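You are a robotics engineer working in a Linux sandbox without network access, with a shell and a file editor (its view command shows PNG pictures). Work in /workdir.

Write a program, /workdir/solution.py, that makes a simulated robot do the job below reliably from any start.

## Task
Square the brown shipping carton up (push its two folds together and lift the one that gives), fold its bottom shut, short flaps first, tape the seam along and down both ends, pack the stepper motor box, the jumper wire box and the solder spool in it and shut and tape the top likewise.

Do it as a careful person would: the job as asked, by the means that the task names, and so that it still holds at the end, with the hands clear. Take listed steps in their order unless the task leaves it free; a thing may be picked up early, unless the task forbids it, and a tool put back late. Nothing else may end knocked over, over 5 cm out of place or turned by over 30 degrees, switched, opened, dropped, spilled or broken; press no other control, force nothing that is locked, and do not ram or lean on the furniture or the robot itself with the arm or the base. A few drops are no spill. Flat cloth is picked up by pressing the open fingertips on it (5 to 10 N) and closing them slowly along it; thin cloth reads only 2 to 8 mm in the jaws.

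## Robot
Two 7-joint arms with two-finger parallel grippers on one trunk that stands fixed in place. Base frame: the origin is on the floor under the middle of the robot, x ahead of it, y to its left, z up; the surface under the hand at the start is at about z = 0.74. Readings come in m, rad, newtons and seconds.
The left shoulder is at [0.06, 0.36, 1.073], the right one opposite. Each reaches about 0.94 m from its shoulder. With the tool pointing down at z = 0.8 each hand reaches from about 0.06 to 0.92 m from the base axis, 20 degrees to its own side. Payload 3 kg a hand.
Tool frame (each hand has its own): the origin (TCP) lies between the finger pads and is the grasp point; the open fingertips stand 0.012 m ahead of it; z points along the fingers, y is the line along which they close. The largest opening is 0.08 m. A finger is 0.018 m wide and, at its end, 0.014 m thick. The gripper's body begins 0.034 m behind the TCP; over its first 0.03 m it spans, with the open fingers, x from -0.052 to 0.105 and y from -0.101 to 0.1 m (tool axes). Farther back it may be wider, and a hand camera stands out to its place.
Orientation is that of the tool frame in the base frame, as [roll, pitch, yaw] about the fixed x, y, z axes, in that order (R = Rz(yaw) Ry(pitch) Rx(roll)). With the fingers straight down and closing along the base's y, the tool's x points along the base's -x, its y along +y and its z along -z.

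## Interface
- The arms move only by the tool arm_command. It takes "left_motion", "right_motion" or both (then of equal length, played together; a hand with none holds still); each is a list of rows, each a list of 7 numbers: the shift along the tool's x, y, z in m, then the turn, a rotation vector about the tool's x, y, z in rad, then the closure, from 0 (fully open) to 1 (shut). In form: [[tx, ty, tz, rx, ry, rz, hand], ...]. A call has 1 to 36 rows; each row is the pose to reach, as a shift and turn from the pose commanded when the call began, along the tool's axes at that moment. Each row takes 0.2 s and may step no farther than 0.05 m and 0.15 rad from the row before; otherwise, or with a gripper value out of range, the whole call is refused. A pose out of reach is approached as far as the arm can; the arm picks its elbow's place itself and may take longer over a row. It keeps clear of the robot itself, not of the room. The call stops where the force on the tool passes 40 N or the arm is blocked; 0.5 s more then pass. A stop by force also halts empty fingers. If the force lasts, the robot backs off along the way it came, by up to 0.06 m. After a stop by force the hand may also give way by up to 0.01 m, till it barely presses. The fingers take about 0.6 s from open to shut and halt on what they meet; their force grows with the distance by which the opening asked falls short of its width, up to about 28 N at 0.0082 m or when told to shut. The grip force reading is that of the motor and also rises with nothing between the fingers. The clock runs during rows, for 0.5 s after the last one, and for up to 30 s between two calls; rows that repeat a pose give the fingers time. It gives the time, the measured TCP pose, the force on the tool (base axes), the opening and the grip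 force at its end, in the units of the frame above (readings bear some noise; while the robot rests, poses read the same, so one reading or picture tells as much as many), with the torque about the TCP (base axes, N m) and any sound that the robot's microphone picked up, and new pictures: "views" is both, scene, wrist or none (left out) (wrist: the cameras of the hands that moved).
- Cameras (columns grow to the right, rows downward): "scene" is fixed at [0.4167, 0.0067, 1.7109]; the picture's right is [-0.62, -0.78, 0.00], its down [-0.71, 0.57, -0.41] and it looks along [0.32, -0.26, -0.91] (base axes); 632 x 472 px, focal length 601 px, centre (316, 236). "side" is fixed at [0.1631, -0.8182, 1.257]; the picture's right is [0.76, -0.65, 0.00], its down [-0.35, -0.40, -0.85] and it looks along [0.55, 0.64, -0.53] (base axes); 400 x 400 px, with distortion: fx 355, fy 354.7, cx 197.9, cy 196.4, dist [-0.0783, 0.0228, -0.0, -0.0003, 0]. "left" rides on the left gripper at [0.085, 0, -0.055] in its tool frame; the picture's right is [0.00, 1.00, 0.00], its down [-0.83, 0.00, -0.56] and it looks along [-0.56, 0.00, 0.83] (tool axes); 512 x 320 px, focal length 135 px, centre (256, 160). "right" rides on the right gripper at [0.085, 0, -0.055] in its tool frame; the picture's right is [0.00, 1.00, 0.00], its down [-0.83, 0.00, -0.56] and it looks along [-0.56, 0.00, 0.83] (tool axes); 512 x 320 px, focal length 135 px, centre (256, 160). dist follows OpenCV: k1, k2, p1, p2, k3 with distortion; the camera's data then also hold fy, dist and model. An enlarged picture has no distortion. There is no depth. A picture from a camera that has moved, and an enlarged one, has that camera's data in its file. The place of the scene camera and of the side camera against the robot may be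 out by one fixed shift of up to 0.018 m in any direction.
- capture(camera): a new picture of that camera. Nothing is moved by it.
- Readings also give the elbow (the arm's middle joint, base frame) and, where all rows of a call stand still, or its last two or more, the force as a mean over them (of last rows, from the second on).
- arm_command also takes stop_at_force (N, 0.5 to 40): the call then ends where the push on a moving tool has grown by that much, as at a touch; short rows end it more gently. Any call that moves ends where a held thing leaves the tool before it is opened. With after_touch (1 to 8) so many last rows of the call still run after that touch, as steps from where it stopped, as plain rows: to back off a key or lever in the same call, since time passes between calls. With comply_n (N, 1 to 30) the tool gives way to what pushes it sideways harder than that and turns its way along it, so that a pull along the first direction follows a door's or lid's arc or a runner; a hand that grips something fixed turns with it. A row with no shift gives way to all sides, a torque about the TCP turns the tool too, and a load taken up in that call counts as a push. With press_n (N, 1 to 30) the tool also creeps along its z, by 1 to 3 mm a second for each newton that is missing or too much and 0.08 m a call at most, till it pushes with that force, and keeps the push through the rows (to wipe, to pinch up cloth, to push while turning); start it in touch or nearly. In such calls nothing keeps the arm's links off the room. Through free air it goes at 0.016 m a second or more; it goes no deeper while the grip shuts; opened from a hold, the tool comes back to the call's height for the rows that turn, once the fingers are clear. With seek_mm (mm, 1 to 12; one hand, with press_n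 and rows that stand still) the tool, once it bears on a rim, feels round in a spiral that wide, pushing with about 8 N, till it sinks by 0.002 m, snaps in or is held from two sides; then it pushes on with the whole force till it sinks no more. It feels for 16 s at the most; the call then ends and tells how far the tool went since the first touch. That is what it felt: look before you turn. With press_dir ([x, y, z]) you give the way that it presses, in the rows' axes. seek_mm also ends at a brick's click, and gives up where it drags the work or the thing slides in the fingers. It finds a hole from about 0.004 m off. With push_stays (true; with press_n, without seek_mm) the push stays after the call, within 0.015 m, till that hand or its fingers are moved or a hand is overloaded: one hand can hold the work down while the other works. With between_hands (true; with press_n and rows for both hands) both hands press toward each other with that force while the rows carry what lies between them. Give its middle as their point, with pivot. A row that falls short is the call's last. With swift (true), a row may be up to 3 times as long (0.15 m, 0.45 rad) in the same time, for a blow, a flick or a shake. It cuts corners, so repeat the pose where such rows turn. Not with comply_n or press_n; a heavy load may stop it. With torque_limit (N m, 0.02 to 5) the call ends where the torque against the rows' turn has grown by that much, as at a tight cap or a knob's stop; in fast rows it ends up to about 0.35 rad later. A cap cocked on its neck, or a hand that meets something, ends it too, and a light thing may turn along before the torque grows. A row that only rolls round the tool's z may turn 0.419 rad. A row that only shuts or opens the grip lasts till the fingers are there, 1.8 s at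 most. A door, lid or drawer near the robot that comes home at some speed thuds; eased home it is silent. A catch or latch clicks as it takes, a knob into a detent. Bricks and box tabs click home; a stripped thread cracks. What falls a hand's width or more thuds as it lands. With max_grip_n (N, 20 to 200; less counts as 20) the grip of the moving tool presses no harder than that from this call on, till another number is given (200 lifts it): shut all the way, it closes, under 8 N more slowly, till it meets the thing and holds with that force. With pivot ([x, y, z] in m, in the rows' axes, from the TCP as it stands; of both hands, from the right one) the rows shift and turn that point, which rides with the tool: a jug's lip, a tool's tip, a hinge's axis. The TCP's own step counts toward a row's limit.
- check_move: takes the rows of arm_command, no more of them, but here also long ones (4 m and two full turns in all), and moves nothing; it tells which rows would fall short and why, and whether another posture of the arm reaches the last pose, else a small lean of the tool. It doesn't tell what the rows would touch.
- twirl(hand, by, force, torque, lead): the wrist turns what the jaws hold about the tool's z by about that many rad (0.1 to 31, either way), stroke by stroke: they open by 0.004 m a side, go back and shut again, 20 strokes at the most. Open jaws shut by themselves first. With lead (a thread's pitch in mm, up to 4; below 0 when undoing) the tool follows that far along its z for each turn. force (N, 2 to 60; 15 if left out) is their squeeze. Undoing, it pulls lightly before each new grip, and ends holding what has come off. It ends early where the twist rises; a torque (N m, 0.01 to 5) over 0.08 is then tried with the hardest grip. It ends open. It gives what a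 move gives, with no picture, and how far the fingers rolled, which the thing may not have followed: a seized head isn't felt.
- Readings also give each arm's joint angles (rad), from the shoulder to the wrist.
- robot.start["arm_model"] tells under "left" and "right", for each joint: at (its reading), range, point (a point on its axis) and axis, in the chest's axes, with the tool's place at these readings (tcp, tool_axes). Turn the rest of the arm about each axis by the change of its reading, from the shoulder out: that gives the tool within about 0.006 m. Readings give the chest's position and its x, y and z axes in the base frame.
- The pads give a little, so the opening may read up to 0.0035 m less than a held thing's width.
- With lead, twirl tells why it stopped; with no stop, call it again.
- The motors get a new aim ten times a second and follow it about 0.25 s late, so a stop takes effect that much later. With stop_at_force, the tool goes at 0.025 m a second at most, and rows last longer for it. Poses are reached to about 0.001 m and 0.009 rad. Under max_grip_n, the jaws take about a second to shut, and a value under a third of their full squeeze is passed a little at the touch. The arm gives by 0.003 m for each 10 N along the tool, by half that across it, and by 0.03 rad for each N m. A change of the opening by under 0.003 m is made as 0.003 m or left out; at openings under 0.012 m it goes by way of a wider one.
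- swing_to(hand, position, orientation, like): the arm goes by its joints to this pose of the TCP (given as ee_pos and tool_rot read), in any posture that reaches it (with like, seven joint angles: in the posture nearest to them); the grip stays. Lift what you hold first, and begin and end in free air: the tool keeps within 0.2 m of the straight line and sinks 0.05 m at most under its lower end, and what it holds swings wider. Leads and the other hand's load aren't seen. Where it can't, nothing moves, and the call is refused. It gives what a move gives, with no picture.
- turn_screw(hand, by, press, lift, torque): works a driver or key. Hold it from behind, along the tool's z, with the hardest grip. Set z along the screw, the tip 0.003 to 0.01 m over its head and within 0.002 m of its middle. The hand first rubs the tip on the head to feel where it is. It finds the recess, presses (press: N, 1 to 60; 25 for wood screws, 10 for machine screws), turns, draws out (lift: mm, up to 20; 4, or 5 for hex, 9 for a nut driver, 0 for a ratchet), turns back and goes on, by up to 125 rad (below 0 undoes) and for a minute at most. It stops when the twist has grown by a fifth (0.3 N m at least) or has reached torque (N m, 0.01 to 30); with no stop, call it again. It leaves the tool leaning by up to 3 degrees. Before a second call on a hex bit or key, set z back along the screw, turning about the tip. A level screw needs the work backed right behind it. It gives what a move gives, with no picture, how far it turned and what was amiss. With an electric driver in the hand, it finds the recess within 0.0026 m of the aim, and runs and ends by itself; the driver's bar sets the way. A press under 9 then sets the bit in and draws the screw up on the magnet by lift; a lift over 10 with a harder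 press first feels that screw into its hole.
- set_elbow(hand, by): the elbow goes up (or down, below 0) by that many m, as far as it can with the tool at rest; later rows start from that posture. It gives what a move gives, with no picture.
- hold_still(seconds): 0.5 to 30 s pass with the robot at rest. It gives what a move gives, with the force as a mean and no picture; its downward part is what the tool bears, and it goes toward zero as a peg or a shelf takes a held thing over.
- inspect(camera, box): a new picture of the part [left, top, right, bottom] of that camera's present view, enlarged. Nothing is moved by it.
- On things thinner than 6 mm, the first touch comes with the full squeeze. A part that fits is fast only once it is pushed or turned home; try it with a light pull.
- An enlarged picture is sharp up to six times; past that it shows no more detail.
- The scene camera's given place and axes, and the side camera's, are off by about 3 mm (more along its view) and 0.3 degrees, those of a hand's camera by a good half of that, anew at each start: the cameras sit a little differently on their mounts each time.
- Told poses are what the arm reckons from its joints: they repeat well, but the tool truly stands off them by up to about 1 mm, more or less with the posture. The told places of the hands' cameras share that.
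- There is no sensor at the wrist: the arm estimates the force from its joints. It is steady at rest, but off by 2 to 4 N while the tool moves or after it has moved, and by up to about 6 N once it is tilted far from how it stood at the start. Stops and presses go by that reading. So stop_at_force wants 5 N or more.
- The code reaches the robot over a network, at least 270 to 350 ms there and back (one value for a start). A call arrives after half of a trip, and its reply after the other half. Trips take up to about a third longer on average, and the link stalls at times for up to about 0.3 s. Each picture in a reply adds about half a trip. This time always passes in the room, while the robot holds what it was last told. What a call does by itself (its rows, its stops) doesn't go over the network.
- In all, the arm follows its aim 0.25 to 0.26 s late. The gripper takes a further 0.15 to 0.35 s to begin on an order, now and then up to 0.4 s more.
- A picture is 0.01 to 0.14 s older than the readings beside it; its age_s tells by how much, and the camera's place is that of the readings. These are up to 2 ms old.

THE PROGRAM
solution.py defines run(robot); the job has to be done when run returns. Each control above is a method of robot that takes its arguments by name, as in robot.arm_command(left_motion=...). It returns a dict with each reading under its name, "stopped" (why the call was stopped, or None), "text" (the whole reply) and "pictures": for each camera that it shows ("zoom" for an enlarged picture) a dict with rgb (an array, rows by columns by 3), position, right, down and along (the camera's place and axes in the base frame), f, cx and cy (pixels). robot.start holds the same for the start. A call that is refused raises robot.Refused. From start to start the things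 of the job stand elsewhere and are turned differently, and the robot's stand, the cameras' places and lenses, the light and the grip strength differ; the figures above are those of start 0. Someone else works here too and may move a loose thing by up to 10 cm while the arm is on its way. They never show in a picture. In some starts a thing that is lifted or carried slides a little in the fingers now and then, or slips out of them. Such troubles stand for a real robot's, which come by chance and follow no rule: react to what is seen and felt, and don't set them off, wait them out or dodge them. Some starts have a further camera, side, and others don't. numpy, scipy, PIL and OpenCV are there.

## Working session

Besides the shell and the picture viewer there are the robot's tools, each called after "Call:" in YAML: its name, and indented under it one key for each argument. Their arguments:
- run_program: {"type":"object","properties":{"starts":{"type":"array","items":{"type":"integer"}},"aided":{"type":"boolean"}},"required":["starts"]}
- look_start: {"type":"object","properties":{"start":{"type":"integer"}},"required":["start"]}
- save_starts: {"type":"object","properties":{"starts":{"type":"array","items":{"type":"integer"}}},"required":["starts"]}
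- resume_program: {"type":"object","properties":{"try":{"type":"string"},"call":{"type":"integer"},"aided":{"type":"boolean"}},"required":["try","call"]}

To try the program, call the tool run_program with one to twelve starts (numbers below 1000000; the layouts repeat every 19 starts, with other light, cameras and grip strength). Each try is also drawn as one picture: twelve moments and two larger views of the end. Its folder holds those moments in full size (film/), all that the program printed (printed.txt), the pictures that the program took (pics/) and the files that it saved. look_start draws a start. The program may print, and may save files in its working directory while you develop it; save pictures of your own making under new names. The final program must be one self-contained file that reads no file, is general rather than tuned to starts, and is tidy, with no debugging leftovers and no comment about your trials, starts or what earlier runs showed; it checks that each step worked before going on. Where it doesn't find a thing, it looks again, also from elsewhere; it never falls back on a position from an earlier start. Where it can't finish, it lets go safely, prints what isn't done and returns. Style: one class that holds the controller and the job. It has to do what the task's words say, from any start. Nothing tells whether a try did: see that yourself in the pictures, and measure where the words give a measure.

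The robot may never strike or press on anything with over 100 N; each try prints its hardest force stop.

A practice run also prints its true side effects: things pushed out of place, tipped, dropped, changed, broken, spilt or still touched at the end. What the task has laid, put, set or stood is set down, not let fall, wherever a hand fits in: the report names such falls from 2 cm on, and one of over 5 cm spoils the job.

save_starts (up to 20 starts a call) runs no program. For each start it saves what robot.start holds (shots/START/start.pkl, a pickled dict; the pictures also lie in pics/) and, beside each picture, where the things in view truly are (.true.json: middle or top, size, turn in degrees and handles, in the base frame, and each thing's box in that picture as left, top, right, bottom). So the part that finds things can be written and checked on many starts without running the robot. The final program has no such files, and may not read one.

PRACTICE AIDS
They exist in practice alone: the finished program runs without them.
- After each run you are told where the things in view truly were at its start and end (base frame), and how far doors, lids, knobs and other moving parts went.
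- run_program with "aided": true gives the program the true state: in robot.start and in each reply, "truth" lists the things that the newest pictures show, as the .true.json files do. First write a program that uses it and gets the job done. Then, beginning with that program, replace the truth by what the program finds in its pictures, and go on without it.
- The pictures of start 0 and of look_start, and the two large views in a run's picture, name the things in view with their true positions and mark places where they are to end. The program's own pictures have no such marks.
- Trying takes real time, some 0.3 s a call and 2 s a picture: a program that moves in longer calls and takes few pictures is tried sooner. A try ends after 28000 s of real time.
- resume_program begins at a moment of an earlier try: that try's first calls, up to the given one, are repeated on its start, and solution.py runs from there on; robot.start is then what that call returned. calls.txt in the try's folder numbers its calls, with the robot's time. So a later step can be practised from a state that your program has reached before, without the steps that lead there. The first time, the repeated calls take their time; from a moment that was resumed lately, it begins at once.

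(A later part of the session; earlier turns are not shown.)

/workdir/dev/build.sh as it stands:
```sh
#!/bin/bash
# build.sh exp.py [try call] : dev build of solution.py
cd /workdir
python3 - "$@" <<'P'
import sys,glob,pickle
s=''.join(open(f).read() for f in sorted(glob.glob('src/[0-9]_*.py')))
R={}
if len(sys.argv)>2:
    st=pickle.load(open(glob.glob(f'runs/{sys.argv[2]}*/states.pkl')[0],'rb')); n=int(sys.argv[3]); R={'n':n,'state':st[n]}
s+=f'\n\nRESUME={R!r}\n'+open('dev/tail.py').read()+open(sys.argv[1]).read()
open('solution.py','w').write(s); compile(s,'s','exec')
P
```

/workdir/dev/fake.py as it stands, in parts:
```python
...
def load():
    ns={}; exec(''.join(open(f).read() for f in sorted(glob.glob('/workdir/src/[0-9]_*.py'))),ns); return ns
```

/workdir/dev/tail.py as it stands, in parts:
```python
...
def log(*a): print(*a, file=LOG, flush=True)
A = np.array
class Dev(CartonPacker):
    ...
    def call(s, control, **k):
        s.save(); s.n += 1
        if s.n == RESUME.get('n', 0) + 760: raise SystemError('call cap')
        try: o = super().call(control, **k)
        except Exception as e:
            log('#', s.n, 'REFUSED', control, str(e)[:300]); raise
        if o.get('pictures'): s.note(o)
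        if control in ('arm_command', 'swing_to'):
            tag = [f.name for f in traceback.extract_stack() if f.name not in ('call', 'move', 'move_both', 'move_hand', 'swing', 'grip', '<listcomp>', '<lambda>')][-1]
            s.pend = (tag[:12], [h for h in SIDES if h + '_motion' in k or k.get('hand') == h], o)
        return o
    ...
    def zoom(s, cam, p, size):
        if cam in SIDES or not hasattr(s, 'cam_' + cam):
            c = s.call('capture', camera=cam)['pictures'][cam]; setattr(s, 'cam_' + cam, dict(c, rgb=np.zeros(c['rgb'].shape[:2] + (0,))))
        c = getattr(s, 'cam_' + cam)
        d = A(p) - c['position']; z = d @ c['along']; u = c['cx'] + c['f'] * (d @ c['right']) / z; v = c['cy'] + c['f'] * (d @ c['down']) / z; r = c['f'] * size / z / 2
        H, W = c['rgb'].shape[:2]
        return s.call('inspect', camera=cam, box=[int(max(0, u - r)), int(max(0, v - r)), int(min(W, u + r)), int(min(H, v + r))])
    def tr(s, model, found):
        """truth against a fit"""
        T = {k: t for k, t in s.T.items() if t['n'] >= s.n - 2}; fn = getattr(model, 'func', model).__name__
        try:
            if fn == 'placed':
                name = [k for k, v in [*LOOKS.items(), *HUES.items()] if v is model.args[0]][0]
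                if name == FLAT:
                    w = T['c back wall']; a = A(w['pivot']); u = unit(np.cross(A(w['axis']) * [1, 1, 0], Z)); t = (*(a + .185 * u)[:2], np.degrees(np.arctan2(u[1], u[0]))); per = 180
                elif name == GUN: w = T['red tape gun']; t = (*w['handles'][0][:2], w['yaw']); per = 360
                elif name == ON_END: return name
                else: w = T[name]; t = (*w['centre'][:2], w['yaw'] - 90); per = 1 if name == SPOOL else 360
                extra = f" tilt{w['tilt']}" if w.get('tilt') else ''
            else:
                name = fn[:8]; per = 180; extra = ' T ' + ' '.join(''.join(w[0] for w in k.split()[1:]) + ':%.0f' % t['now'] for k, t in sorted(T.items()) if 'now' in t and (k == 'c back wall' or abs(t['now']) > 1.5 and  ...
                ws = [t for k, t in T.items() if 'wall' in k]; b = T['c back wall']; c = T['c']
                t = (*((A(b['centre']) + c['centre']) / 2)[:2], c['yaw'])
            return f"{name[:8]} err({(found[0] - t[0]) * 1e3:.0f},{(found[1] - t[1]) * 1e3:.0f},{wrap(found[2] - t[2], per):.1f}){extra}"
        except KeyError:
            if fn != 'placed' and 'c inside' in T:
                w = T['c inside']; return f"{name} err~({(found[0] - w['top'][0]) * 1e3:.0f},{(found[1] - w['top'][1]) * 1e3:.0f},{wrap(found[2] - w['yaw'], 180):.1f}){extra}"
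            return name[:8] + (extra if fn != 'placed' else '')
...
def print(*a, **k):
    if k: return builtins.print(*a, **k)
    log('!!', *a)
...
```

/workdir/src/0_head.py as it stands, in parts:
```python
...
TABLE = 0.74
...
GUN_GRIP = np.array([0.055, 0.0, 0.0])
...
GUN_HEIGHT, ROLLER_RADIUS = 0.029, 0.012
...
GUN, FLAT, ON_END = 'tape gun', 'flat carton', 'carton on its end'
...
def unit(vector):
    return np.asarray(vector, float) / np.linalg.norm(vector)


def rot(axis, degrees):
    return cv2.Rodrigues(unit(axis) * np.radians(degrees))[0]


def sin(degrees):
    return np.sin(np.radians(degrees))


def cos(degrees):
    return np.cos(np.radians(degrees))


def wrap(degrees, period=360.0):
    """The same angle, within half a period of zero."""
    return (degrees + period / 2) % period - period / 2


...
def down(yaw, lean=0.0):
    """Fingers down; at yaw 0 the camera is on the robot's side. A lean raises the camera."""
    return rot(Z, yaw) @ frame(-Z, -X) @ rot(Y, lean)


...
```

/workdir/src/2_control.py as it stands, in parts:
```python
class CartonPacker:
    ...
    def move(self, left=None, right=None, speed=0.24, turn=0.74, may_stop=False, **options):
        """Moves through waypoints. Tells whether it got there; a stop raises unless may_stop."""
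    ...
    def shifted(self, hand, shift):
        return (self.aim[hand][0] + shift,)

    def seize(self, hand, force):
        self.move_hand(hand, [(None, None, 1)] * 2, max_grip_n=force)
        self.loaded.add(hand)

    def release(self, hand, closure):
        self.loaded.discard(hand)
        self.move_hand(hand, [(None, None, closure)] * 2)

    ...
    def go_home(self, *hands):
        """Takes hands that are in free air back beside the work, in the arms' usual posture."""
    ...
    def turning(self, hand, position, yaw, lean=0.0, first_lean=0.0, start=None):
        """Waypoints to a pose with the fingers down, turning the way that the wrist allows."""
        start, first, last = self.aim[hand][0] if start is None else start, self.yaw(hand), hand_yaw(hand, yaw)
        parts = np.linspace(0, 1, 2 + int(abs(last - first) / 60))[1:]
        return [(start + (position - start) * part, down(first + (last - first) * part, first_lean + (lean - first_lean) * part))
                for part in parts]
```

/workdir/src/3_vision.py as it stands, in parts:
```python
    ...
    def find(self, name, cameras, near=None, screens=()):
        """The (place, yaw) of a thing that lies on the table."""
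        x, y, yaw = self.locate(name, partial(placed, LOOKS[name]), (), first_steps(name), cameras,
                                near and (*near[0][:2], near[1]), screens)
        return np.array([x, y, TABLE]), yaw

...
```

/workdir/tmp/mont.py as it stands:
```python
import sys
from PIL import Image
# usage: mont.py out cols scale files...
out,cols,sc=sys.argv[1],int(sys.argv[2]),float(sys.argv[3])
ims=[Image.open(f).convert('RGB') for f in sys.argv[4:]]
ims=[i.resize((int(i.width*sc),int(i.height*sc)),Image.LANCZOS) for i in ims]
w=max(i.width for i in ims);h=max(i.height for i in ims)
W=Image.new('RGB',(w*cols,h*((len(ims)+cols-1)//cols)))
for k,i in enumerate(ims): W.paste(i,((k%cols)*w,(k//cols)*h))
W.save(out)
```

View /workdir/tmp/a.png

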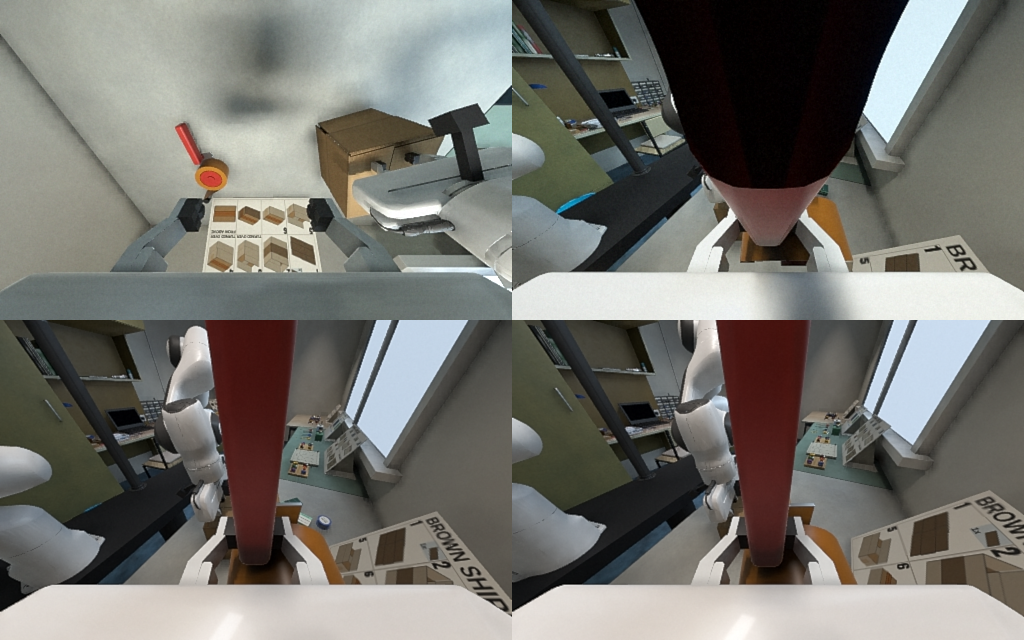

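```bash
cd /workdir; sed -n '/^#472/,$p' runs/057_start2/log.txt | cut -c1-150 | head -24; ls runs/057_start2/pics | tail -30 | grep png | tr '\n' ' '; ls tmp | tr '\n' ' '
```

```text
#472 t792 carry |r e[0,0,0] F[2,-1,0] gap0.0 heard: thud stopped in row 8 (right hand): the held thing left the tool; the commanded pose is now the me
#473 t794 release |r e[0,0,0] F[2,-1,0]
#474 t796 put_gun_back |r e[0,0,0] F[3,0,0]
   m475 loca r q30 (0.548,-0.624,19) d61 tape gun err(8,6,-1.7) tilt90
#476 t798 go_home |r e[0,0,-1] F[2,-2,0]
#477 t799 go_home |r e[0,0,0] F[2,-2,0]
#478 t800 locate |r e[0,0,0] F[2,-2,0]
   s479 scene q8 (0.662,-0.598,180) tape gun err(122,32,159.2) tilt90
   s480 right q49 (0.541,-0.621,11) tape gun err(1,9,-10.4) tilt90
#481 t804 locate |r e[0,1,0] F[2,-1,0]
   s482 scene q31 (0.666,-0.599,182) tape gun err(126,31,160.9) tilt90
   s483 right q28 (0.542,-0.624,18) tape gun err(2,6,-3.0) tilt90
#484 t807 go_home |r e[0,0,0] F[3,1,2]
#485 t808 go_home |r e[1,0,0] F[2,0,0]
#486 t810 locate |r e[0,-1,-1] F[3,-1,1]
   s487 scene q40 (0.542,-0.630,17) tape gun
   s488 right q37 (0.539,-0.622,17) tape gun
n.py", line 551, in find
    x, y, yaw = self.locate(name, partial(placed, LOOKS[name]), (), first_steps(name), cameras,
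                ~~~~~~~~~~~^^^^^^^^^^^^^^^^^^^^^^^^^^^^^^^^^^^^^^^^^^^^^^^^^^^^^^^^^^^^^^^^^^^^
                            near and (*near[0][:2], near[1]), screens)
                            ^^^^^^^^^^^^^^^^^^^^^^^^^^^^^^^^^^^^^^^^^^
  File "solution.py", line 547, in locate
    raise LookupError(f'the {what} is not to be seen')
506_zoom.png 507_zoom.png 508_zoom.png 511_zoom.png 513_zoom.png 519_zoom.png 523_scene.png 524_right.png 526_scene.png 527_right.png 531_scene.png 532_right.png 533_scene.png 534_left.png 535_right.png a.png a.py crops.py e.py f1.py f2.py g.png g0.png g1.png g2.png g3.png h1.py lay.py log.txt map.py mont.py o1 o2 o3 o4 p1.py p2.py stat.py tab.py v1.py 
```

```bash
cd /workdir; cat > dev/x30.py <<'P'
def G(b, tag=''):
    n0 = b.n; b.call('capture', camera='right')
    t = b.T.get('red tape gun')
    if not t or t['n'] <= n0: b.call('capture', camera='scene'); t = b.T.get('red tape gun')
    log('   GUN', tag, b.n, t)
    return t
def main(b):
    b.go_home()
    place, yaw = b.find(GUN, ['right'])
    b.move(right=(place + rot(Z, yaw) @ GUN_GRIP + Z * 0.13, down(yaw), 0))
    place, yaw = b.find(GUN, ['right'], (place, yaw))
    G(b, 'rest')
    u = rot(Z, yaw) @ X
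    grip = place + u * 0.05 + Z * GUN_HEIGHT
    b.move(right=[(grip + Z * 0.03, down(yaw, -14), 0.2), (grip + Z * .008, None, None, 0.06), (grip, None, None, 0.02)])
    G(b, 'at grip')
    b.seize('right', 20)
    b.move(right=[(grip + Z * 0.02, None, None, 0.05), (grip + Z * 0.05, None, None, 0.1)] + [(None,)] * 5)
    G(b, 'lifted'); b.zoom('side', grip, 0.4) if 'side' in b.robot.start['pictures'] else 0
    b.move(right=[(grip + Z * 0.015, None, None, 0.06), (grip, None, None, 0.025)])
    b.release('right', 0.2); b.move(right=b.shifted('right', Z * 0.1))
    place, yaw = b.find(GUN, ['right'], (place, yaw)); G(b, 'back')
    # end over end by the tail
    u = rot(Z, yaw) @ X
    tail = place - u * 0.042 + Z * GUN_HEIGHT
    b.move(right=[(tail + Z * 0.06, down(yaw), 0.2), (tail, None, None, 0.06)])
    b.seize('right', 20)
    nose = tail + u * 0.275
    def arc(a): return nose - u * 0.275 * cos(a) + Z * 0.285 * sin(a)
    for a0 in (0, 30, 60):
        b.move(right=[(arc(a),) for a in range(a0 + 5, a0 + 31, 5)], speed=0.1)
        G(b, f'arc{a0 + 30}')
    b.move(right=(arc(90) + Z * 0.03,)); G(b, 'hang'); b.zoom('scene', nose + Z * .15, 0.4)
    mid = A([0.62, -0.55, arc(90)[2] + .03])
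    b.move(right=(mid, down(yaw))); G(b, 'hang2')
    nose = mid * [1, 1, 0] + Z * (TABLE + GUN_HEIGHT) - u * 0.13
    b.move(right=(arc(90) + Z * 0.03,))
    for a0 in (90, 120, 150):
        b.move(right=[(arc(a) + u * 0.02,) for a in range(a0 + 5, a0 + 31, 5)], speed=0.08)
        G(b, f'arc{a0 + 30}')
    b.release('right', 0.2); b.move(right=b.shifted('right', Z * 0.12))
    G(b, 'flipped')
    c = nose + u * 0.13
    b.zoom('scene', c, 0.4)
    b.move(right=(c + Z * .12, down(yaw + 90))); b.zoom('right', c, 0.36)
    b.move(right=(c + Z * .12, down(yaw))); b.zoom('right', c, 0.36)
    b.go_home(); b.zoom('right', c, 0.36)
P
dev/build.sh dev/x30.py 057_start6 192
```

```text
(no output)
```

Call:
resume_program:
  try: "057_start6"
  call: 192
  aided: true

```text
start 6: the program ran to its end; ended at 381 s after 40 calls; force stops 1, the hardest at 48 N; side effects: spares gun is still touched; picture: runs/058_start6/film.png
truly, at the start (base frame, m): brown shipping carton middle [0.522, -0.162, 0.742], turned -131.0 degrees; stepper motor box middle [0.53, 0.087, 0.764], turned 152.0 degrees; brown shipping carton inside top [0.489, -0.133, 0.818], turned -131.0 degrees; jumper wire box middle [0.748, -0.119, 0.755], turned 67.0 degrees; solder spool middle [0.74, 0.112, 0.755], turned -98.0 degrees; brown shipping carton back top flap middle [0.49, -0.334, 0.751], turned to 0.0 degrees (shut 90.0, open 0.0); brown shipping carton back wall middle [0.423, -0.275, 0.751], turned to 178.0 degrees (shut 90.0, open 0.0); brown shipping carton front top flap middle [0.589, -0.221, 0.742], turned to 0.0 degrees (shut 90.0, open 0.0); brown shipping carton left top flap middle [0.609, -0.192, 0.748], turned to 0.0 degrees (shut 90.0, open 0.0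); brown shipping carton back bottom flap middle [0.356, -0.216, 0.751], turned to 0.0 degrees (shut 90.0, open 0.0); brown shipping carton left wall middle [0.545, -0.136, 0.748], turned to 2.0 degrees (shut 90.0, open 0.0); brown shipping carton right bottom flap middle [0.336, -0.245, 0.744], turned to -0.0 degrees (shut 90.0, open 0.0); red tape gun middle [0.642, -0.498, 0.769], turned 10.0 degrees; purple resistor block middle [0.612, 0.418, 0.765], turned -90.0 degrees; brown shipping carton front bottom flap middle [0.455, -0.104, 0.742], turned to 0.0 degrees (shut 90.0, open 0.0); blue resistor block middle [0.682, 0.418, 0.765], turned -90.0 degrees
truly, at the end (base frame, m): brown shipping carton middle [0.56, 0.033, 0.866], turned -160.0 degrees; stepper motor box middle [0.741, 0.07, 0.764], turned 45.0 degrees; brown shipping carton inside top [0.586, -0.039, 0.911], turned -160.0 degrees; jumper wire box middle [0.78, 0.2, 0.755], turned 90.0 degrees; solder spool middle [0.68, 0.21, 0.755], turned 27.0 degrees; red tape gun middle [0.776, -0.597, 0.826], turned -82.0 degrees; leaflet middle [0.928, -0.306, 0.873], turned -89.0 degrees; brown shipping carton front bottom flap middle [0.569, 0.008, 0.944], turned to 44.4 degrees (shut 90.0, open 0.0); brown shipping carton right bottom flap middle [0.514, -0.067, 0.911], turned to 94.0 degrees (shut 90.0, open 0.0); brown shipping carton left bottom flap middle [0.651, -0.014, 0.911], turned to 93.6 degrees (shut 90.0, open 0.0); brown shipping carton front top flap middle [0.56, 0.032, 0.778], turned to 1.3 degrees (shut 90.0, open 0.0); purple resistor block middle [0.612, 0.418, 0.765], turned -90.0 degrees; brown shipping carton right wall middle [0.477, -0.078, 0.866], turned to 87.4 degrees (shut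 90.0, open 0.0); brown shipping carton back bottom flap middle [0.596, -0.088, 0.944], turned to 45.0 degrees (shut 90.0, open 0.0); brown shipping carton left wall middle [0.688, -0.002, 0.866], turned to 87.4 degrees (shut 90.0, open 0.0); transistor block middle [0.612, 0.47, 0.766], turned -90.0 degrees
truly, parts that move: brown shipping carton back top flap turns from 90 (shut) to 0 (open) degrees: 0 at the start, -0.1 to 1.6 on the way, 0.1 at the end; brown shipping carton back wall turns from 90 (shut) to 0 (open) degrees: 178 at the start, 48.4 to 178 on the way, 92.6 at the end; brown shipping carton front top flap turns from 90 (shut) to 0 (open) degrees: 0 at the start, -0.2 to 1.3 on the way, 1.3 at the end; brown shipping carton left top flap turns from 90 (shut) to 0 (open) degrees: 0 at the start, 0 to 0 on the way, 0 at the end; brown shipping carton back bottom flap turns from 90 (shut) to 0 (open) degrees: 0 at the start, -5.3 to 90.4 on the way, 45 at the end; brown shipping carton left wall turns from 90 (shut) to 0 (open) degrees: 2 at the start, 2 to 131.6 on the way, 87.4 at the end; brown shipping carton right bottom flap turns from 90 (shut) to 0 (open) degrees: -0 at the start, -0 to 157.6 on the way, 94 at the end; brown shipping carton front bottom flap turns from 90 (shut) to 0 (open) degrees: 0 at the start, -2 to 89.5 on the way, 44.4 at the end
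```

```bash
cd /workdir; cut -c1-330 runs/058_start6/log.txt; python3 tmp/mont.py tmp/a.png 3 0.8 $(ls runs/058_start6/pics/*.png | tail -9)
```

```text
#193 t326 locate |r e[0,0,0] F[0,-1,0]
   s194 scene q0 
   s195 right q86 (0.558,-0.532,11) tape gun
   m196 loca r q92 (0.556,-0.532,10) d2 tape gun
#197 t331 main |r e[0,0,1] F[-1,-1,-2]
   m198 loca r q93 (0.556,-0.531,10) d1 tape gun err(3,1,0.2)
   GUN rest 199 {'name': 'red tape gun', 'centre': [0.642, -0.498, 0.769], 'size': [0.307, 0.125, 0.058], 'yaw': 10.0, 'tilt': 0, 'foot_top_z': [0.74, 0.798], 'handles': [[0.553, -0.532, 0.769]], 'n': 199}
#200 t335 main |r e[0,1,0] F[0,-2,2]
   GUN at grip 201 {'name': 'red tape gun', 'centre': [0.642, -0.498, 0.769], 'size': [0.307, 0.125, 0.058], 'yaw': 10.0, 'tilt': 0, 'foot_top_z': [0.74, 0.798], 'handles': [[0.553, -0.532, 0.769]], 'n': 201}
#202 t337 seize |r e[0,0,0] F[0,-1,1] gap22.0
#203 t340 main |r e[-1,0,0] F[0,1,-4] gap22.0
   GUN lifted 204 {'name': 'red tape gun', 'centre': [0.641, -0.498, 0.816], 'size': [0.307, 0.125, 0.058], 'yaw': 10.0, 'tilt': 4, 'foot_top_z': [0.775, 0.857], 'handles': [[0.553, -0.532, 0.823]], 'n': 204}
#205 t343 main |r e[0,0,1] F[1,-1,0] gap22.0
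#206 t344 release |r e[0,0,-1] F[-1,-1,1]
#207 t346 main |r e[0,0,0] F[1,0,0]
   m208 loca r q94 (0.558,-0.531,10) d2 tape gun err(4,1,0.2)
   GUN back 209 {'name': 'red tape gun', 'centre': [0.643, -0.498, 0.769], 'size': [0.307, 0.125, 0.058], 'yaw': 10.0, 'tilt': 0, 'foot_top_z': [0.74, 0.798], 'handles': [[0.554, -0.532, 0.769]], 'n': 209}
#210 t349 main |r e[0,0,0] F[0,0,0]
#211 t351 seize |r e[0,0,0] F[0,0,0] gap22.0
#212 t355 main |r e[0,-1,0] F[-1,-1,-5] gap22.0
   GUN arc30 213 {'name': 'red tape gun', 'centre': [0.661, -0.495, 0.841], 'size': [0.307, 0.125, 0.058], 'yaw': 10.0, 'tilt': 31, 'foot_top_z': [0.736, 0.946], 'handles': [[0.585, -0.526, 0.89]], 'n': 213}
#214 t358 main |r e[0,1,-1] F[0,0,-4] gap22.0
   GUN arc60 215 {'name': 'red tape gun', 'centre': [0.701, -0.488, 0.887], 'size': [0.307, 0.125, 0.058], 'yaw': 10.0, 'tilt': 67, 'foot_top_z': [0.734, 1.039], 'handles': [[0.667, -0.512, 0.973]], 'n': 215}
#216 t362 main |r e[0,0,0] F[-2,-1,-4] gap22.0
   GUN arc90 217 {'name': 'red tape gun', 'centre': [0.797, -0.471, 0.912], 'size': [0.307, 0.125, 0.058], 'yaw': 11.0, 'tilt': 84, 'foot_top_z': [0.756, 1.068], 'handles': [[0.79, -0.49, 1.005]], 'n': 217}
#218 t364 main |r e[0,0,0] F[0,0,-4] gap22.0
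   GUN hang 219 {'name': 'red tape gun', 'centre': [0.798, -0.471, 0.942], 'size': [0.307, 0.125, 0.058], 'yaw': 11.0, 'tilt': 83, 'foot_top_z': [0.786, 1.098], 'handles': [[0.79, -0.49, 1.035]], 'n': 219}
#222 t368 main |r e[1,1,0] F[0,-1,-6] gap22.0
   GUN hang2 223 {'name': 'red tape gun', 'centre': [0.632, -0.53, 0.942], 'size': [0.307, 0.125, 0.058], 'yaw': 11.0, 'tilt': 84, 'foot_top_z': [0.787, 1.098], 'handles': [[0.625, -0.549, 1.035]], 'n': 223}
#224 t370 main |r e[1,1,1] F[2,-1,-4] gap22.0
#225 t374 main |r e[3,1,8] F[-1,1,9] gap24.8
   GUN arc120 226 {'name': 'red tape gun', 'centre': [0.665, -0.548, 0.883], 'size': [0.307, 0.125, 0.058], 'yaw': -47.0, 'tilt': 84, 'foot_top_z': [0.719, 1.047], 'handles': [[0.655, -0.551, 0.977]], 'n': 226}
#227 t377 main |r e[5,3,17] F[1,2,22] gap45.6
   GUN arc150 228 {'name': 'red tape gun', 'centre': [0.768, -0.593, 0.827], 'size': [0.307, 0.125, 0.058], 'yaw': -77.0, 'tilt': 88, 'foot_top_z': [0.673, 0.981], 'handles': [[0.755, -0.542, 0.906]], 'n': 228}
n.py", line 1352, in main
    b.move(right=[(arc(a) + u * 0.02,) for a in range(a0 + 5, a0 + 31, 5)], speed=0.08)
    ~~~~~~^^^^^^^^^^^^^^^^^^^^^^^^^^^^^^^^^^^^^^^^^^^^^^^^^^^^^^^^^^^^^^^^^^^^^^^^^^^^^
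  File "solution.py", line 394, in move
    raise RuntimeError(f'a move was cut short ({trouble})')
RuntimeError: a move was cut short (stopped in row 4 (right hand): the force on the tool passed its limit at 48 N (the readings are from after the stop); the commanded pose is now the measured one)

#229 t379 main |r e[0,0,0] F[-3,-1,7] gap43.4 stopped in row 4 (right hand): the force on the tool passed its limit at 48 N (the readings are from after the stop); th
   PEEK 232 IG bbf:45 fbf:44 ftf:1 lbf:94 lw:87 rbf:94 rw:87 stepper :[0.741, 0.07, 0.764] y45.0 c inside:[0.586, -0.039, 0.911] y-160.0 jumper w:[0.78, 0.2, 0.755] y90.0 solder s:[0.68, 0.21, 0.755] y27.0 red tape:[0.776, -0.597, 0.826] y-82.0 t90
```

View /workdir/tmp/a.png

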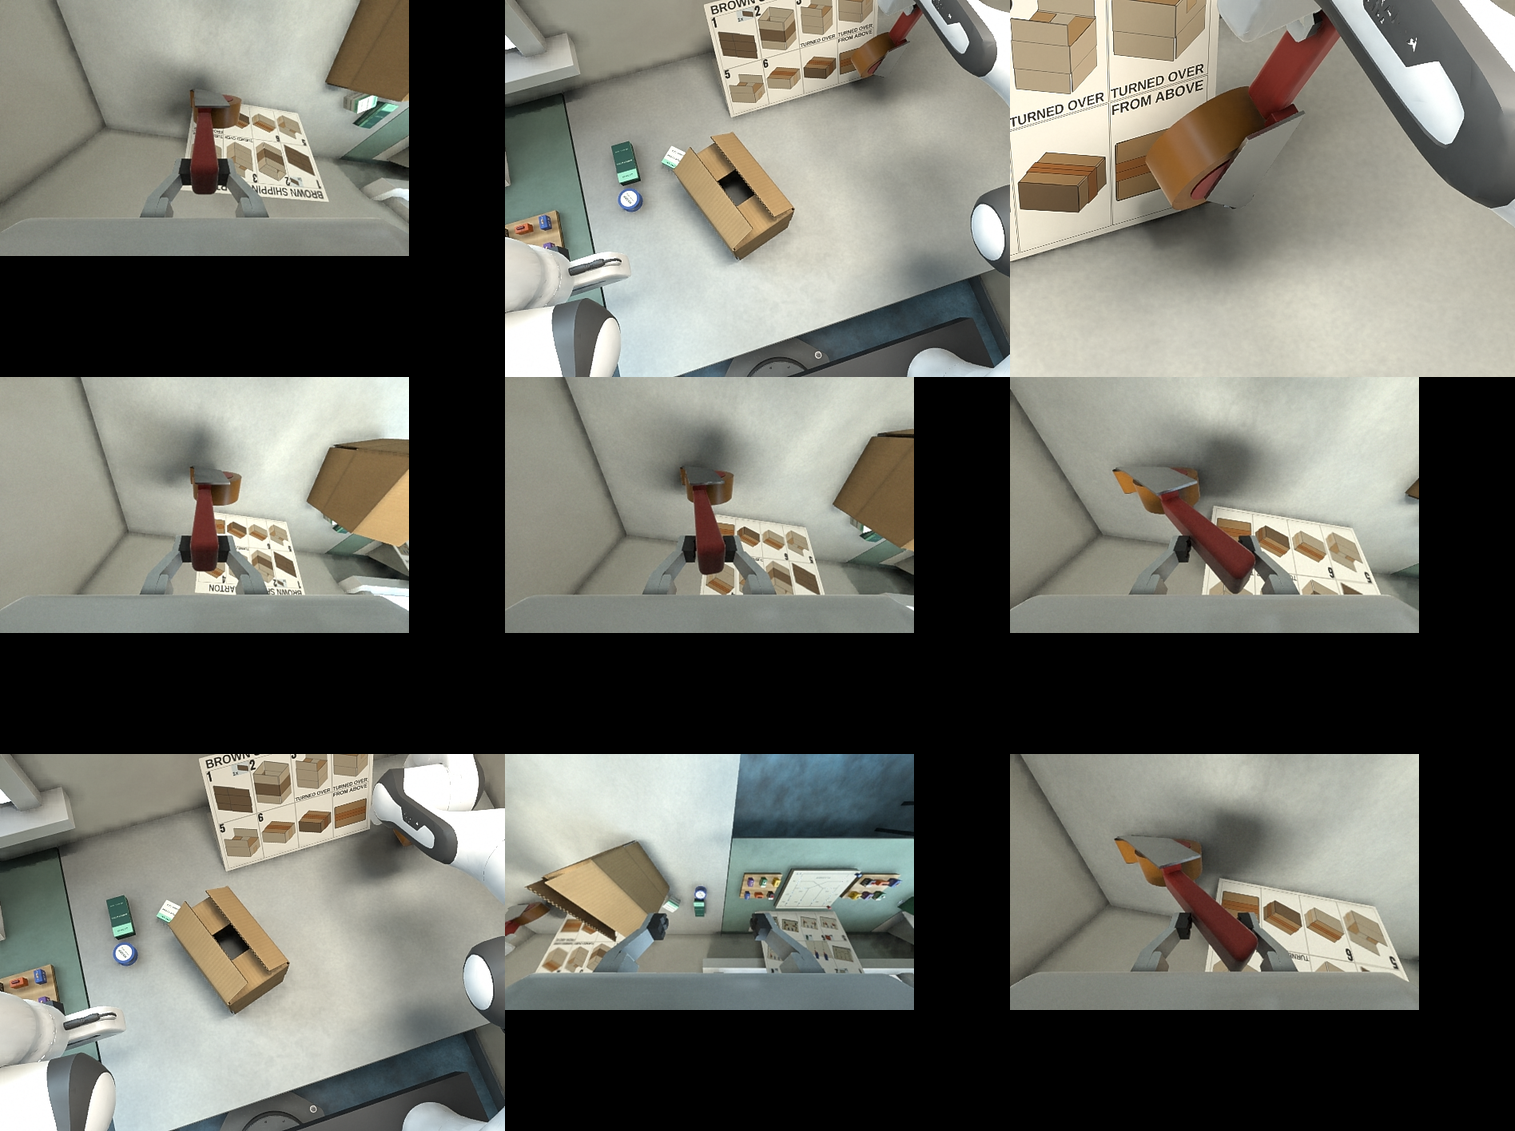

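```bash
cd /workdir
python3 - <<'P'
import json,glob
o=[]
for d in sorted(glob.glob('/workdir/shots/*'),key=lambda s:int(s.split('/')[-1])):
    for f in glob.glob(d+'/pics/*.true.json'):
        t=json.load(open(f)); t=t if isinstance(t,list) else t.get('things',t)
        g=[x for x in t if x['name']=='red tape gun']
        if g: o.append((int(d.split('/')[-1]),g[0]['handles'][0][:2],g[0]['yaw'])); break
print(o[:19])
P
cat > dev/x31.py <<'P'
def G(b, tag=''):
    n0 = b.n; b.call('capture', camera='right')
    t = b.T.get('red tape gun')
    if not t or t['n'] <= n0: b.call('capture', camera='scene'); t = b.T.get('red tape gun')
    log('   GUN', tag, b.n, {k: t[k] for k in ('centre', 'handles', 'yaw', 'tilt', 'foot_top_z')})
    h, c = A(t['handles'][0]), A(t['centre'])
    return h, c, t['yaw'], t['tilt']
def take(b):
    b.go_home(); h, c, yaw, _ = G(b, 'take')
    grip = h + rot(Z, yaw) @ X * 0.05
    b.move(right=b.turning('right', grip + Z * .12, yaw, -17) + [(grip + Z * 0.03, None, 0.2), (grip + Z * .008, None, None, 0.06), (grip, None, None, 0.02)])
    b.seize('right', 200)
    b.move(right=[(grip + Z * 0.02, None, None, 0.05), (grip + Z * 0.15, None, None, 0.12)])
def shots(b, tag):
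    b.go_home(); h, c, yaw, _ = G(b, tag); b.zoom('right', c, 0.4); b.zoom('scene', c, 0.4)
    for y in (0, 90):
        b.move(right=b.turning('right', c * [1, 1, 0] + Z * .97 - rot(Z, y) @ X * .03, y)); b.zoom('right', c, 0.36)
    return h, c, yaw
def topple(b, h, c, yaw, turn):
    u = unit((c - h) * [1, 1, 0]); yaw = np.degrees(np.arctan2(u[1], u[0])); v = np.cross(Z, u)
    side = v if turn == 90 else -v      # the plate's side
    base = h * [1, 1, 0] + u * 0.125 + Z * TABLE
    top = base + Z * (0.1 if turn == 90 else 0.108)
    edge = base + side * 0.029
    ax = np.cross(Z, side)
    def pose(a, back=0): return edge + rot(ax, a) @ (top - edge + Z * back), rot(ax, a) @ down(yaw)
    b.move(right=b.turning('right', top + Z * .1, yaw) + [(top + Z * .04, None, 0), (top, None, None, .06)]); G(b, 'straddle')
    b.seize('right', 20)
    b.move(right=[pose(a) for a in range(9, 46, 9)], speed=0.06); G(b, 'rolled')
    b.release('right', 0)
    b.move(right=[pose(45, 0.06) + (None, .06), (top + Z * .12, down(yaw))]); G(b, 'toppled')
def main(b):
    for turn in (270, 90):
        take(b)
        yaw = 0 if turn == 270 else 150
        a = wrap(turn) * 0.92
        p = A([0.52, -0.55, TABLE + 0.2]) if turn == 270 else A([0.62, -0.58, TABLE + 0.2])
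        b.move(right=b.turning('right', p, yaw, -17, -17))
        R = rot(Z, yaw) @ rot(X, a) @ rot(Y, -wrap(turn) * -0.15 if turn == 270 else 0) @ down(0, -17)
        R = rot(Z, yaw) @ rot(X, a) @ down(0, -17)
        b.move(right=[(p, R), (p - Z * 0.09, None, None, .08)])
        b.release('right', 0); b.move(right=[b.shifted('right', -R[:, 2] * .07), b.shifted('right', -R[:, 2] * .07 + Z * .15), (None, down(yaw))])
        h, c, yaw = shots(b, f'state{turn}')
        t = b.T['red tape gun']
        if 45 < t['tilt'] < 135: topple(b, h, c, yaw, turn)
P
dev/build.sh dev/x31.py 057_start6 192
```

```text
[(1, [0.549, -0.62], 12.0), (4, [0.581, -0.714], 20.0), (6, [0.553, -0.532], 10.0), (7, [0.651, -0.552], 13.0), (9, [0.5, -0.484], 11.0), (10, [0.478, -0.628], 18.0), (11, [0.615, -0.537], 8.0), (12, [0.516, -0.647], -11.0), (14, [0.565, -0.696], 27.0), (15, [0.565, -0.56], -13.0), (17, [0.61, -0.608], 12.0)]
```

Call:
resume_program:
  try: "057_start6"
  call: 192
  aided: true

```text
start 6: the program ran to its end; ended at 328 s after 5 calls; force stops 0; side effects: none; picture: runs/059_start6/film.png
truly, at the start (base frame, m): brown shipping carton middle [0.522, -0.162, 0.742], turned -131.0 degrees; stepper motor box middle [0.53, 0.087, 0.764], turned 152.0 degrees; brown shipping carton inside top [0.489, -0.133, 0.818], turned -131.0 degrees; jumper wire box middle [0.748, -0.119, 0.755], turned 67.0 degrees; solder spool middle [0.74, 0.112, 0.755], turned -98.0 degrees; brown shipping carton back top flap middle [0.49, -0.334, 0.751], turned to 0.0 degrees (shut 90.0, open 0.0); brown shipping carton back wall middle [0.423, -0.275, 0.751], turned to 178.0 degrees (shut 90.0, open 0.0); brown shipping carton front top flap middle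 [0.589, -0.221, 0.742], turned to 0.0 degrees (shut 90.0, open 0.0); brown shipping carton left top flap middle [0.609, -0.192, 0.748], turned to 0.0 degrees (shut 90.0, open 0.0); brown shipping carton back bottom flap middle [0.356, -0.216, 0.751], turned to 0.0 degrees (shut 90.0, open 0.0); brown shipping carton left wall middle [0.545, -0.136, 0.748], turned to 2.0 degrees (shut 90.0, open 0.0); brown shipping carton right bottom flap middle [0.336, -0.245, 0.744], turned to -0.0 degrees (shut 90.0, open 0.0); red tape gun middle [0.642, -0.498, 0.769], turned 10.0 degrees; purple resistor block middle [0.612, 0.418, 0.765], turned -90.0 degrees; brown shipping carton front bottom flap middle [0.455, -0.104, 0.742], turned to 0.0 degrees (shut 90.0, open 0.0); blue resistor block middle [0.682, 0.418, 0.765], turned -90.0 degrees
truly, at the end (base frame, m): brown shipping carton middle [0.56, 0.033, 0.866], turned -160.0 degrees; stepper motor box middle [0.741, 0.07, 0.764], turned 45.0 degrees; brown shipping carton inside top [0.586, -0.039, 0.911], turned -160.0 degrees; jumper wire box middle [0.78, 0.2, 0.755], turned 90.0 degrees; solder spool middle [0.68, 0.21, 0.755], turned 27.0 degrees; brown shipping carton front bottom flap middle [0.569, 0.008, 0.944], turned to 44.4 degrees (shut 90.0, open 0.0); brown shipping carton back bottom flap middle [0.596, -0.088, 0.944], turned to 45.0 degrees (shut 90.0, open 0.0); brown shipping carton right bottom flap middle [0.514, -0.067, 0.911], turned to 94.0 degrees (shut 90.0, open 0.0); brown shipping carton right wall middle [0.477, -0.078, 0.866], turned to 87.4 degrees (shut 90.0, open 0.0); brown shipping carton back wall middle [0.606, -0.113, 0.866], turned to 92.6 degrees (shut 90.0, open 0.0); brown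 shipping carton left bottom flap middle [0.651, -0.014, 0.911], turned to 93.6 degrees (shut 90.0, open 0.0); brown shipping carton front top flap middle [0.56, 0.032, 0.778], turned to 1.3 degrees (shut 90.0, open 0.0); purple resistor block middle [0.612, 0.418, 0.765], turned -90.0 degrees; brown shipping carton right top flap middle [0.477, -0.078, 0.782], turned to -0.0 degrees (shut 90.0, open 0.0); brown shipping carton back top flap middle [0.606, -0.113, 0.778], turned to 0.1 degrees (shut 90.0, open 0.0); brown shipping carton left wall middle [0.688, -0.002, 0.866], turned to 87.4 degrees (shut 90.0, open 0.0)
truly, parts that move: brown shipping carton back top flap turns from 90 (shut) to 0 (open) degrees: 0 at the start, 0 to 0.1 on the way, 0.1 at the end; brown shipping carton back wall turns from 90 (shut) to 0 (open) degrees: 178 at the start, 92.6 to 178 on the way, 92.6 at the end; brown shipping carton front top flap turns from 90 (shut) to 0 (open) degrees: 0 at the start, 0 to 1.3 on the way, 1.3 at the end; brown shipping carton left top flap turns from 90 (shut) to 0 (open) degrees: 0 at the start, 0 to 0 on the way, 0 at the end; brown shipping carton back bottom flap turns from 90 (shut) to 0 (open) degrees: 0 at the start, 0 to 45 on the way, 45 at the end; brown shipping carton left wall turns from 90 (shut) to 0 (open) degrees: 2 at the start, 2 to 87.4 on the way, 87.4 at the end; brown shipping carton right bottom flap turns from 90 (shut) to 0 (open) degrees: -0 at the start, -0 to 94 on the way, 94 at the end; brown shipping carton front bottom flap turns from 90 (shut) to 0 (open) degrees: 0 at the start, 0 to 44.4 on the way, 44.4 at the end
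```

```bash
cd /workdir; tail -8 runs/059_start6/log.txt | cut -c1-200; python3 - <<'P'
s=open('/workdir/dev/x31.py').read()
s=s.replace("b.go_home(); h, c, yaw, _ = G(b, 'take')","b.go_home(); b.move(right=(A([.55, -.55, .97]),)); h, c, yaw, _ = G(b, 'take')")
s=s.replace("b.go_home(); h, c, yaw, _ = G(b, tag); b.zoom","b.go_home(); b.move(right=(A([.55, -.55, .97]),)); h, c, yaw, _ = G(b, tag); b.go_home(); b.zoom")
s=s.replace("    if not t or t['n'] <= n0: b.call('capture', camera='scene'); t = b.T.get('red tape gun')\n","    if not t or t['n'] <= n0: b.call('capture', camera='scene'); t = b.T.get('red tape gun')\n    if t['n'] <= n0: log('STALE')\n")
open('/workdir/dev/x31.py','w').write(s)
P
dev/build.sh dev/x31.py 057_start6 192
```

```text
    b.go_home(); h, c, yaw, _ = G(b, 'take')
                                ~^^^^^^^^^^^
  File "solution.py", line 1318, in G
    log('   GUN', tag, b.n, {k: t[k] for k in ('centre', 'handles', 'yaw', 'tilt', 'foot_top_z')})
                                ~^^^
TypeError: 'NoneType' object is not subscriptable

   PEEK 197 IG bbf:45 btf:0 bw:93 fbf:44 ftf:1 lbf:94 lw:87 rbf:94 rtf:-0 rw:87 stepper :[0.741, 0.07, 0.764] y45.0 c inside:[0.586, -0.039, 0.911] y-160.0 jumper w:[0.78, 0.2, 0.755] y90.0 solder s:[
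```

Call:
resume_program:
  try: "057_start6"
  call: 192
  aided: true

```text
start 6: the program ran to its end; ended at 450 s after 67 calls; force stops 0; side effects: none; picture: runs/060_start6/film.png
truly, at the start (base frame, m): brown shipping carton middle [0.522, -0.162, 0.742], turned -131.0 degrees; stepper motor box middle [0.53, 0.087, 0.764], turned 152.0 degrees; brown shipping carton inside top [0.489, -0.133, 0.818], turned -131.0 degrees; jumper wire box middle [0.748, -0.119, 0.755], turned 67.0 degrees; solder spool middle [0.74, 0.112, 0.755], turned -98.0 degrees; brown shipping carton back top flap middle [0.49, -0.334, 0.751], turned to 0.0 degrees (shut 90.0, open 0.0); brown shipping carton back wall middle [0.423, -0.275, 0.751], turned to 178.0 degrees (shut 90.0, open 0.0); brown shipping carton front top flap middle [0.589, -0.221, 0.742], turned to 0.0 degrees (shut 90.0, open 0.0); brown shipping carton left top flap middle [0.609, -0.192, 0.748], turned to 0.0 degrees (shut 90.0, open 0.0); brown shipping carton back bottom flap middle [0.356, -0.216, 0.751], turned to 0.0 degrees (shut 90.0, open 0.0); brown shipping carton left wall middle [0.545, -0.136, 0.748], turned to 2.0 degrees (shut 90.0, open 0.0); brown shipping carton right bottom flap middle [0.336, -0.245, 0.744], turned to -0.0 degrees (shut 90.0, open 0.0); red tape gun middle [0.642, -0.498, 0.769], turned 10.0 degrees; purple resistor block middle [0.612, 0.418, 0.765], turned -90.0 degrees; brown shipping carton front bottom flap middle [0.455, -0.104, 0.742], turned to 0.0 degrees (shut 90.0, open 0.0); blue resistor block middle [0.682, 0.418, 0.765], turned -90.0 degrees
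truly, at the end (base frame, m): brown shipping carton middle [0.56, 0.033, 0.866], turned -160.0 degrees; stepper motor box middle [0.741, 0.07, 0.764], turned 45.0 degrees; brown shipping carton inside top [0.586, -0.039, 0.911], turned -160.0 degrees; jumper wire box middle [0.78, 0.2, 0.755], turned 90.0 degrees; solder spool middle [0.68, 0.21, 0.755], turned 27.0 degrees; red tape gun middle [0.6, -0.543, 0.769], turned 167.0 degrees; brown shipping carton front bottom flap middle [0.569, 0.008, 0.944], turned to 44.4 degrees (shut 90.0, open 0.0); brown shipping carton right bottom flap middle [0.514, -0.067, 0.911], turned to 94.0 degrees (shut 90.0, open 0.0); brown shipping carton left bottom flap middle [0.651, -0.014, 0.911], turned to 93.6 degrees (shut 90.0, open 0.0); brown shipping carton back wall middle [0.606, -0.113, 0.866], turned to 92.6 degrees (shut 90.0, open 0.0); brown shipping carton front top flap middle [0.56, 0.032, 0.778], turned to 1.3 degrees (shut 90.0, open 0.0); purple resistor block middle [0.612, 0.418, 0.765], turned -90.0 degrees; brown shipping carton back bottom flap middle [0.596, -0.088, 0.944], turned to 45.0 degrees (shut 90.0, open 0.0); brown shipping carton right wall middle [0.477, -0.078, 0.866], turned to 87.4 degrees (shut 90.0, open 0.0); leaflet middle [0.925, -0.307, 0.873], turned -90.0 degrees; brown shipping carton back top flap middle [0.606, -0.113, 0.778], turned to 0.1 degrees (shut 90.0, open 0.0)
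truly, parts that move: brown shipping carton back top flap turns from 90 (shut) to 0 (open) degrees: 0 at the start, 0 to 0.1 on the way, 0.1 at the end; brown shipping carton back wall turns from 90 (shut) to 0 (open) degrees: 178 at the start, 92.6 to 178 on the way, 92.6 at the end; brown shipping carton front top flap turns from 90 (shut) to 0 (open) degrees: 0 at the start, 0 to 1.3 on the way, 1.3 at the end; brown shipping carton left top flap turns from 90 (shut) to 0 (open) degrees: 0 at the start, 0 to 0 on the way, 0 at the end; brown shipping carton back bottom flap turns from 90 (shut) to 0 (open) degrees: 0 at the start, 0 to 45 on the way, 45 at the end; brown shipping carton left wall turns from 90 (shut) to 0 (open) degrees: 2 at the start, 2 to 87.4 on the way, 87.4 at the end; brown shipping carton right bottom flap turns from 90 (shut) to 0 (open) degrees: -0 at the start, -0 to 94 on the way, 94 at the end; brown shipping carton front bottom flap turns from 90 (shut) to 0 (open) degrees: 0 at the start, 0 to 44.4 on the way, 44.4 at the end
```

```bash
cd /workdir; grep -E "GUN|STALE|stopped|LIM|Error|topple" runs/060_start6/log.txt | cut -c1-200; python3 tmp/mont.py tmp/a.png 4 0.47 $(ls runs/060_start6/pics/*zoom.png | tail -8); ls runs/060_start6/pics/*zoom.png | tail -8
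```

```text
   GUN take 194 {'centre': [0.642, -0.498, 0.769], 'handles': [[0.553, -0.532, 0.769]], 'yaw': 10.0, 'tilt': 0, 'foot_top_z': [0.74, 0.798]}
   GUN state270 205 {'centre': [0.571, -0.545, 0.817], 'handles': [[0.497, -0.562, 0.873]], 'yaw': 13.0, 'tilt': 90, 'foot_top_z': [0.694, 0.94]}
#218 t370 topple |r e[0,0,1] F[0,-1,0]
   GUN straddle 219 {'centre': [0.571, -0.545, 0.817], 'handles': [[0.497, -0.562, 0.873]], 'yaw': 13.0, 'tilt': 90, 'foot_top_z': [0.694, 0.94]}
#221 t376 topple |r e[-1,0,0] F[1,-3,-2] gap53.9
   GUN rolled 222 {'centre': [0.585, -0.604, 0.814], 'handles': [[0.517, -0.658, 0.852]], 'yaw': 30.0, 'tilt': 46, 'foot_top_z': [0.71, 0.919]}
#224 t381 topple |r e[0,0,0] F[0,-2,-2]
   GUN toppled 225 {'centre': [0.583, -0.628, 0.769], 'handles': [[0.536, -0.711, 0.769]], 'yaw': 50.0, 'tilt': 0, 'foot_top_z': [0.74, 0.798]}
   GUN take 229 {'centre': [0.583, -0.628, 0.769], 'handles': [[0.536, -0.711, 0.769]], 'yaw': 50.0, 'tilt': 0, 'foot_top_z': [0.74, 0.798]}
   GUN state90 240 {'centre': [0.622, -0.487, 0.786], 'handles': [[0.708, -0.515, 0.758]], 'yaw': 162.0, 'tilt': 90, 'foot_top_z': [0.706, 0.865]}
#252 t438 topple |r e[0,-1,0] F[-1,-2,1]
   GUN straddle 253 {'centre': [0.622, -0.487, 0.786], 'handles': [[0.708, -0.515, 0.758]], 'yaw': 162.0, 'tilt': 90, 'foot_top_z': [0.706, 0.865]}
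#255 t444 topple |r e[1,0,0] F[1,-1,-3] gap49.9 LIM q[-1.43,0.78,0.9,2.12,0.24,0.76,-3.64]
   GUN rolled 256 {'centre': [0.609, -0.526, 0.793], 'handles': [[0.702, -0.535, 0.773]], 'yaw': 167.0, 'tilt': 45, 'foot_top_z': [0.716, 0.869]}
#257 t446 release |r e[1,-1,0] F[1,-2,1] LIM q[-1.43,0.77,0.89,2.12,0.23,0.76,-3.64]
#258 t450 topple |r e[0,-1,0] F[0,-2,0]
   GUN toppled 259 {'centre': [0.6, -0.543, 0.769], 'handles': [[0.695, -0.547, 0.769]], 'yaw': 167.0, 'tilt': 0, 'foot_top_z': [0.74, 0.798]}
runs/060_start6/pics/246_zoom.png
runs/060_start6/pics/248_zoom.png
runs/060_start6/pics/251_zoom.png
runs/060_start6/pics/254_zoom.png
runs/060_start6/pics/284_zoom.png
runs/060_start6/pics/285_zoom.png
runs/060_start6/pics/288_zoom.png
runs/060_start6/pics/291_zoom.png
```

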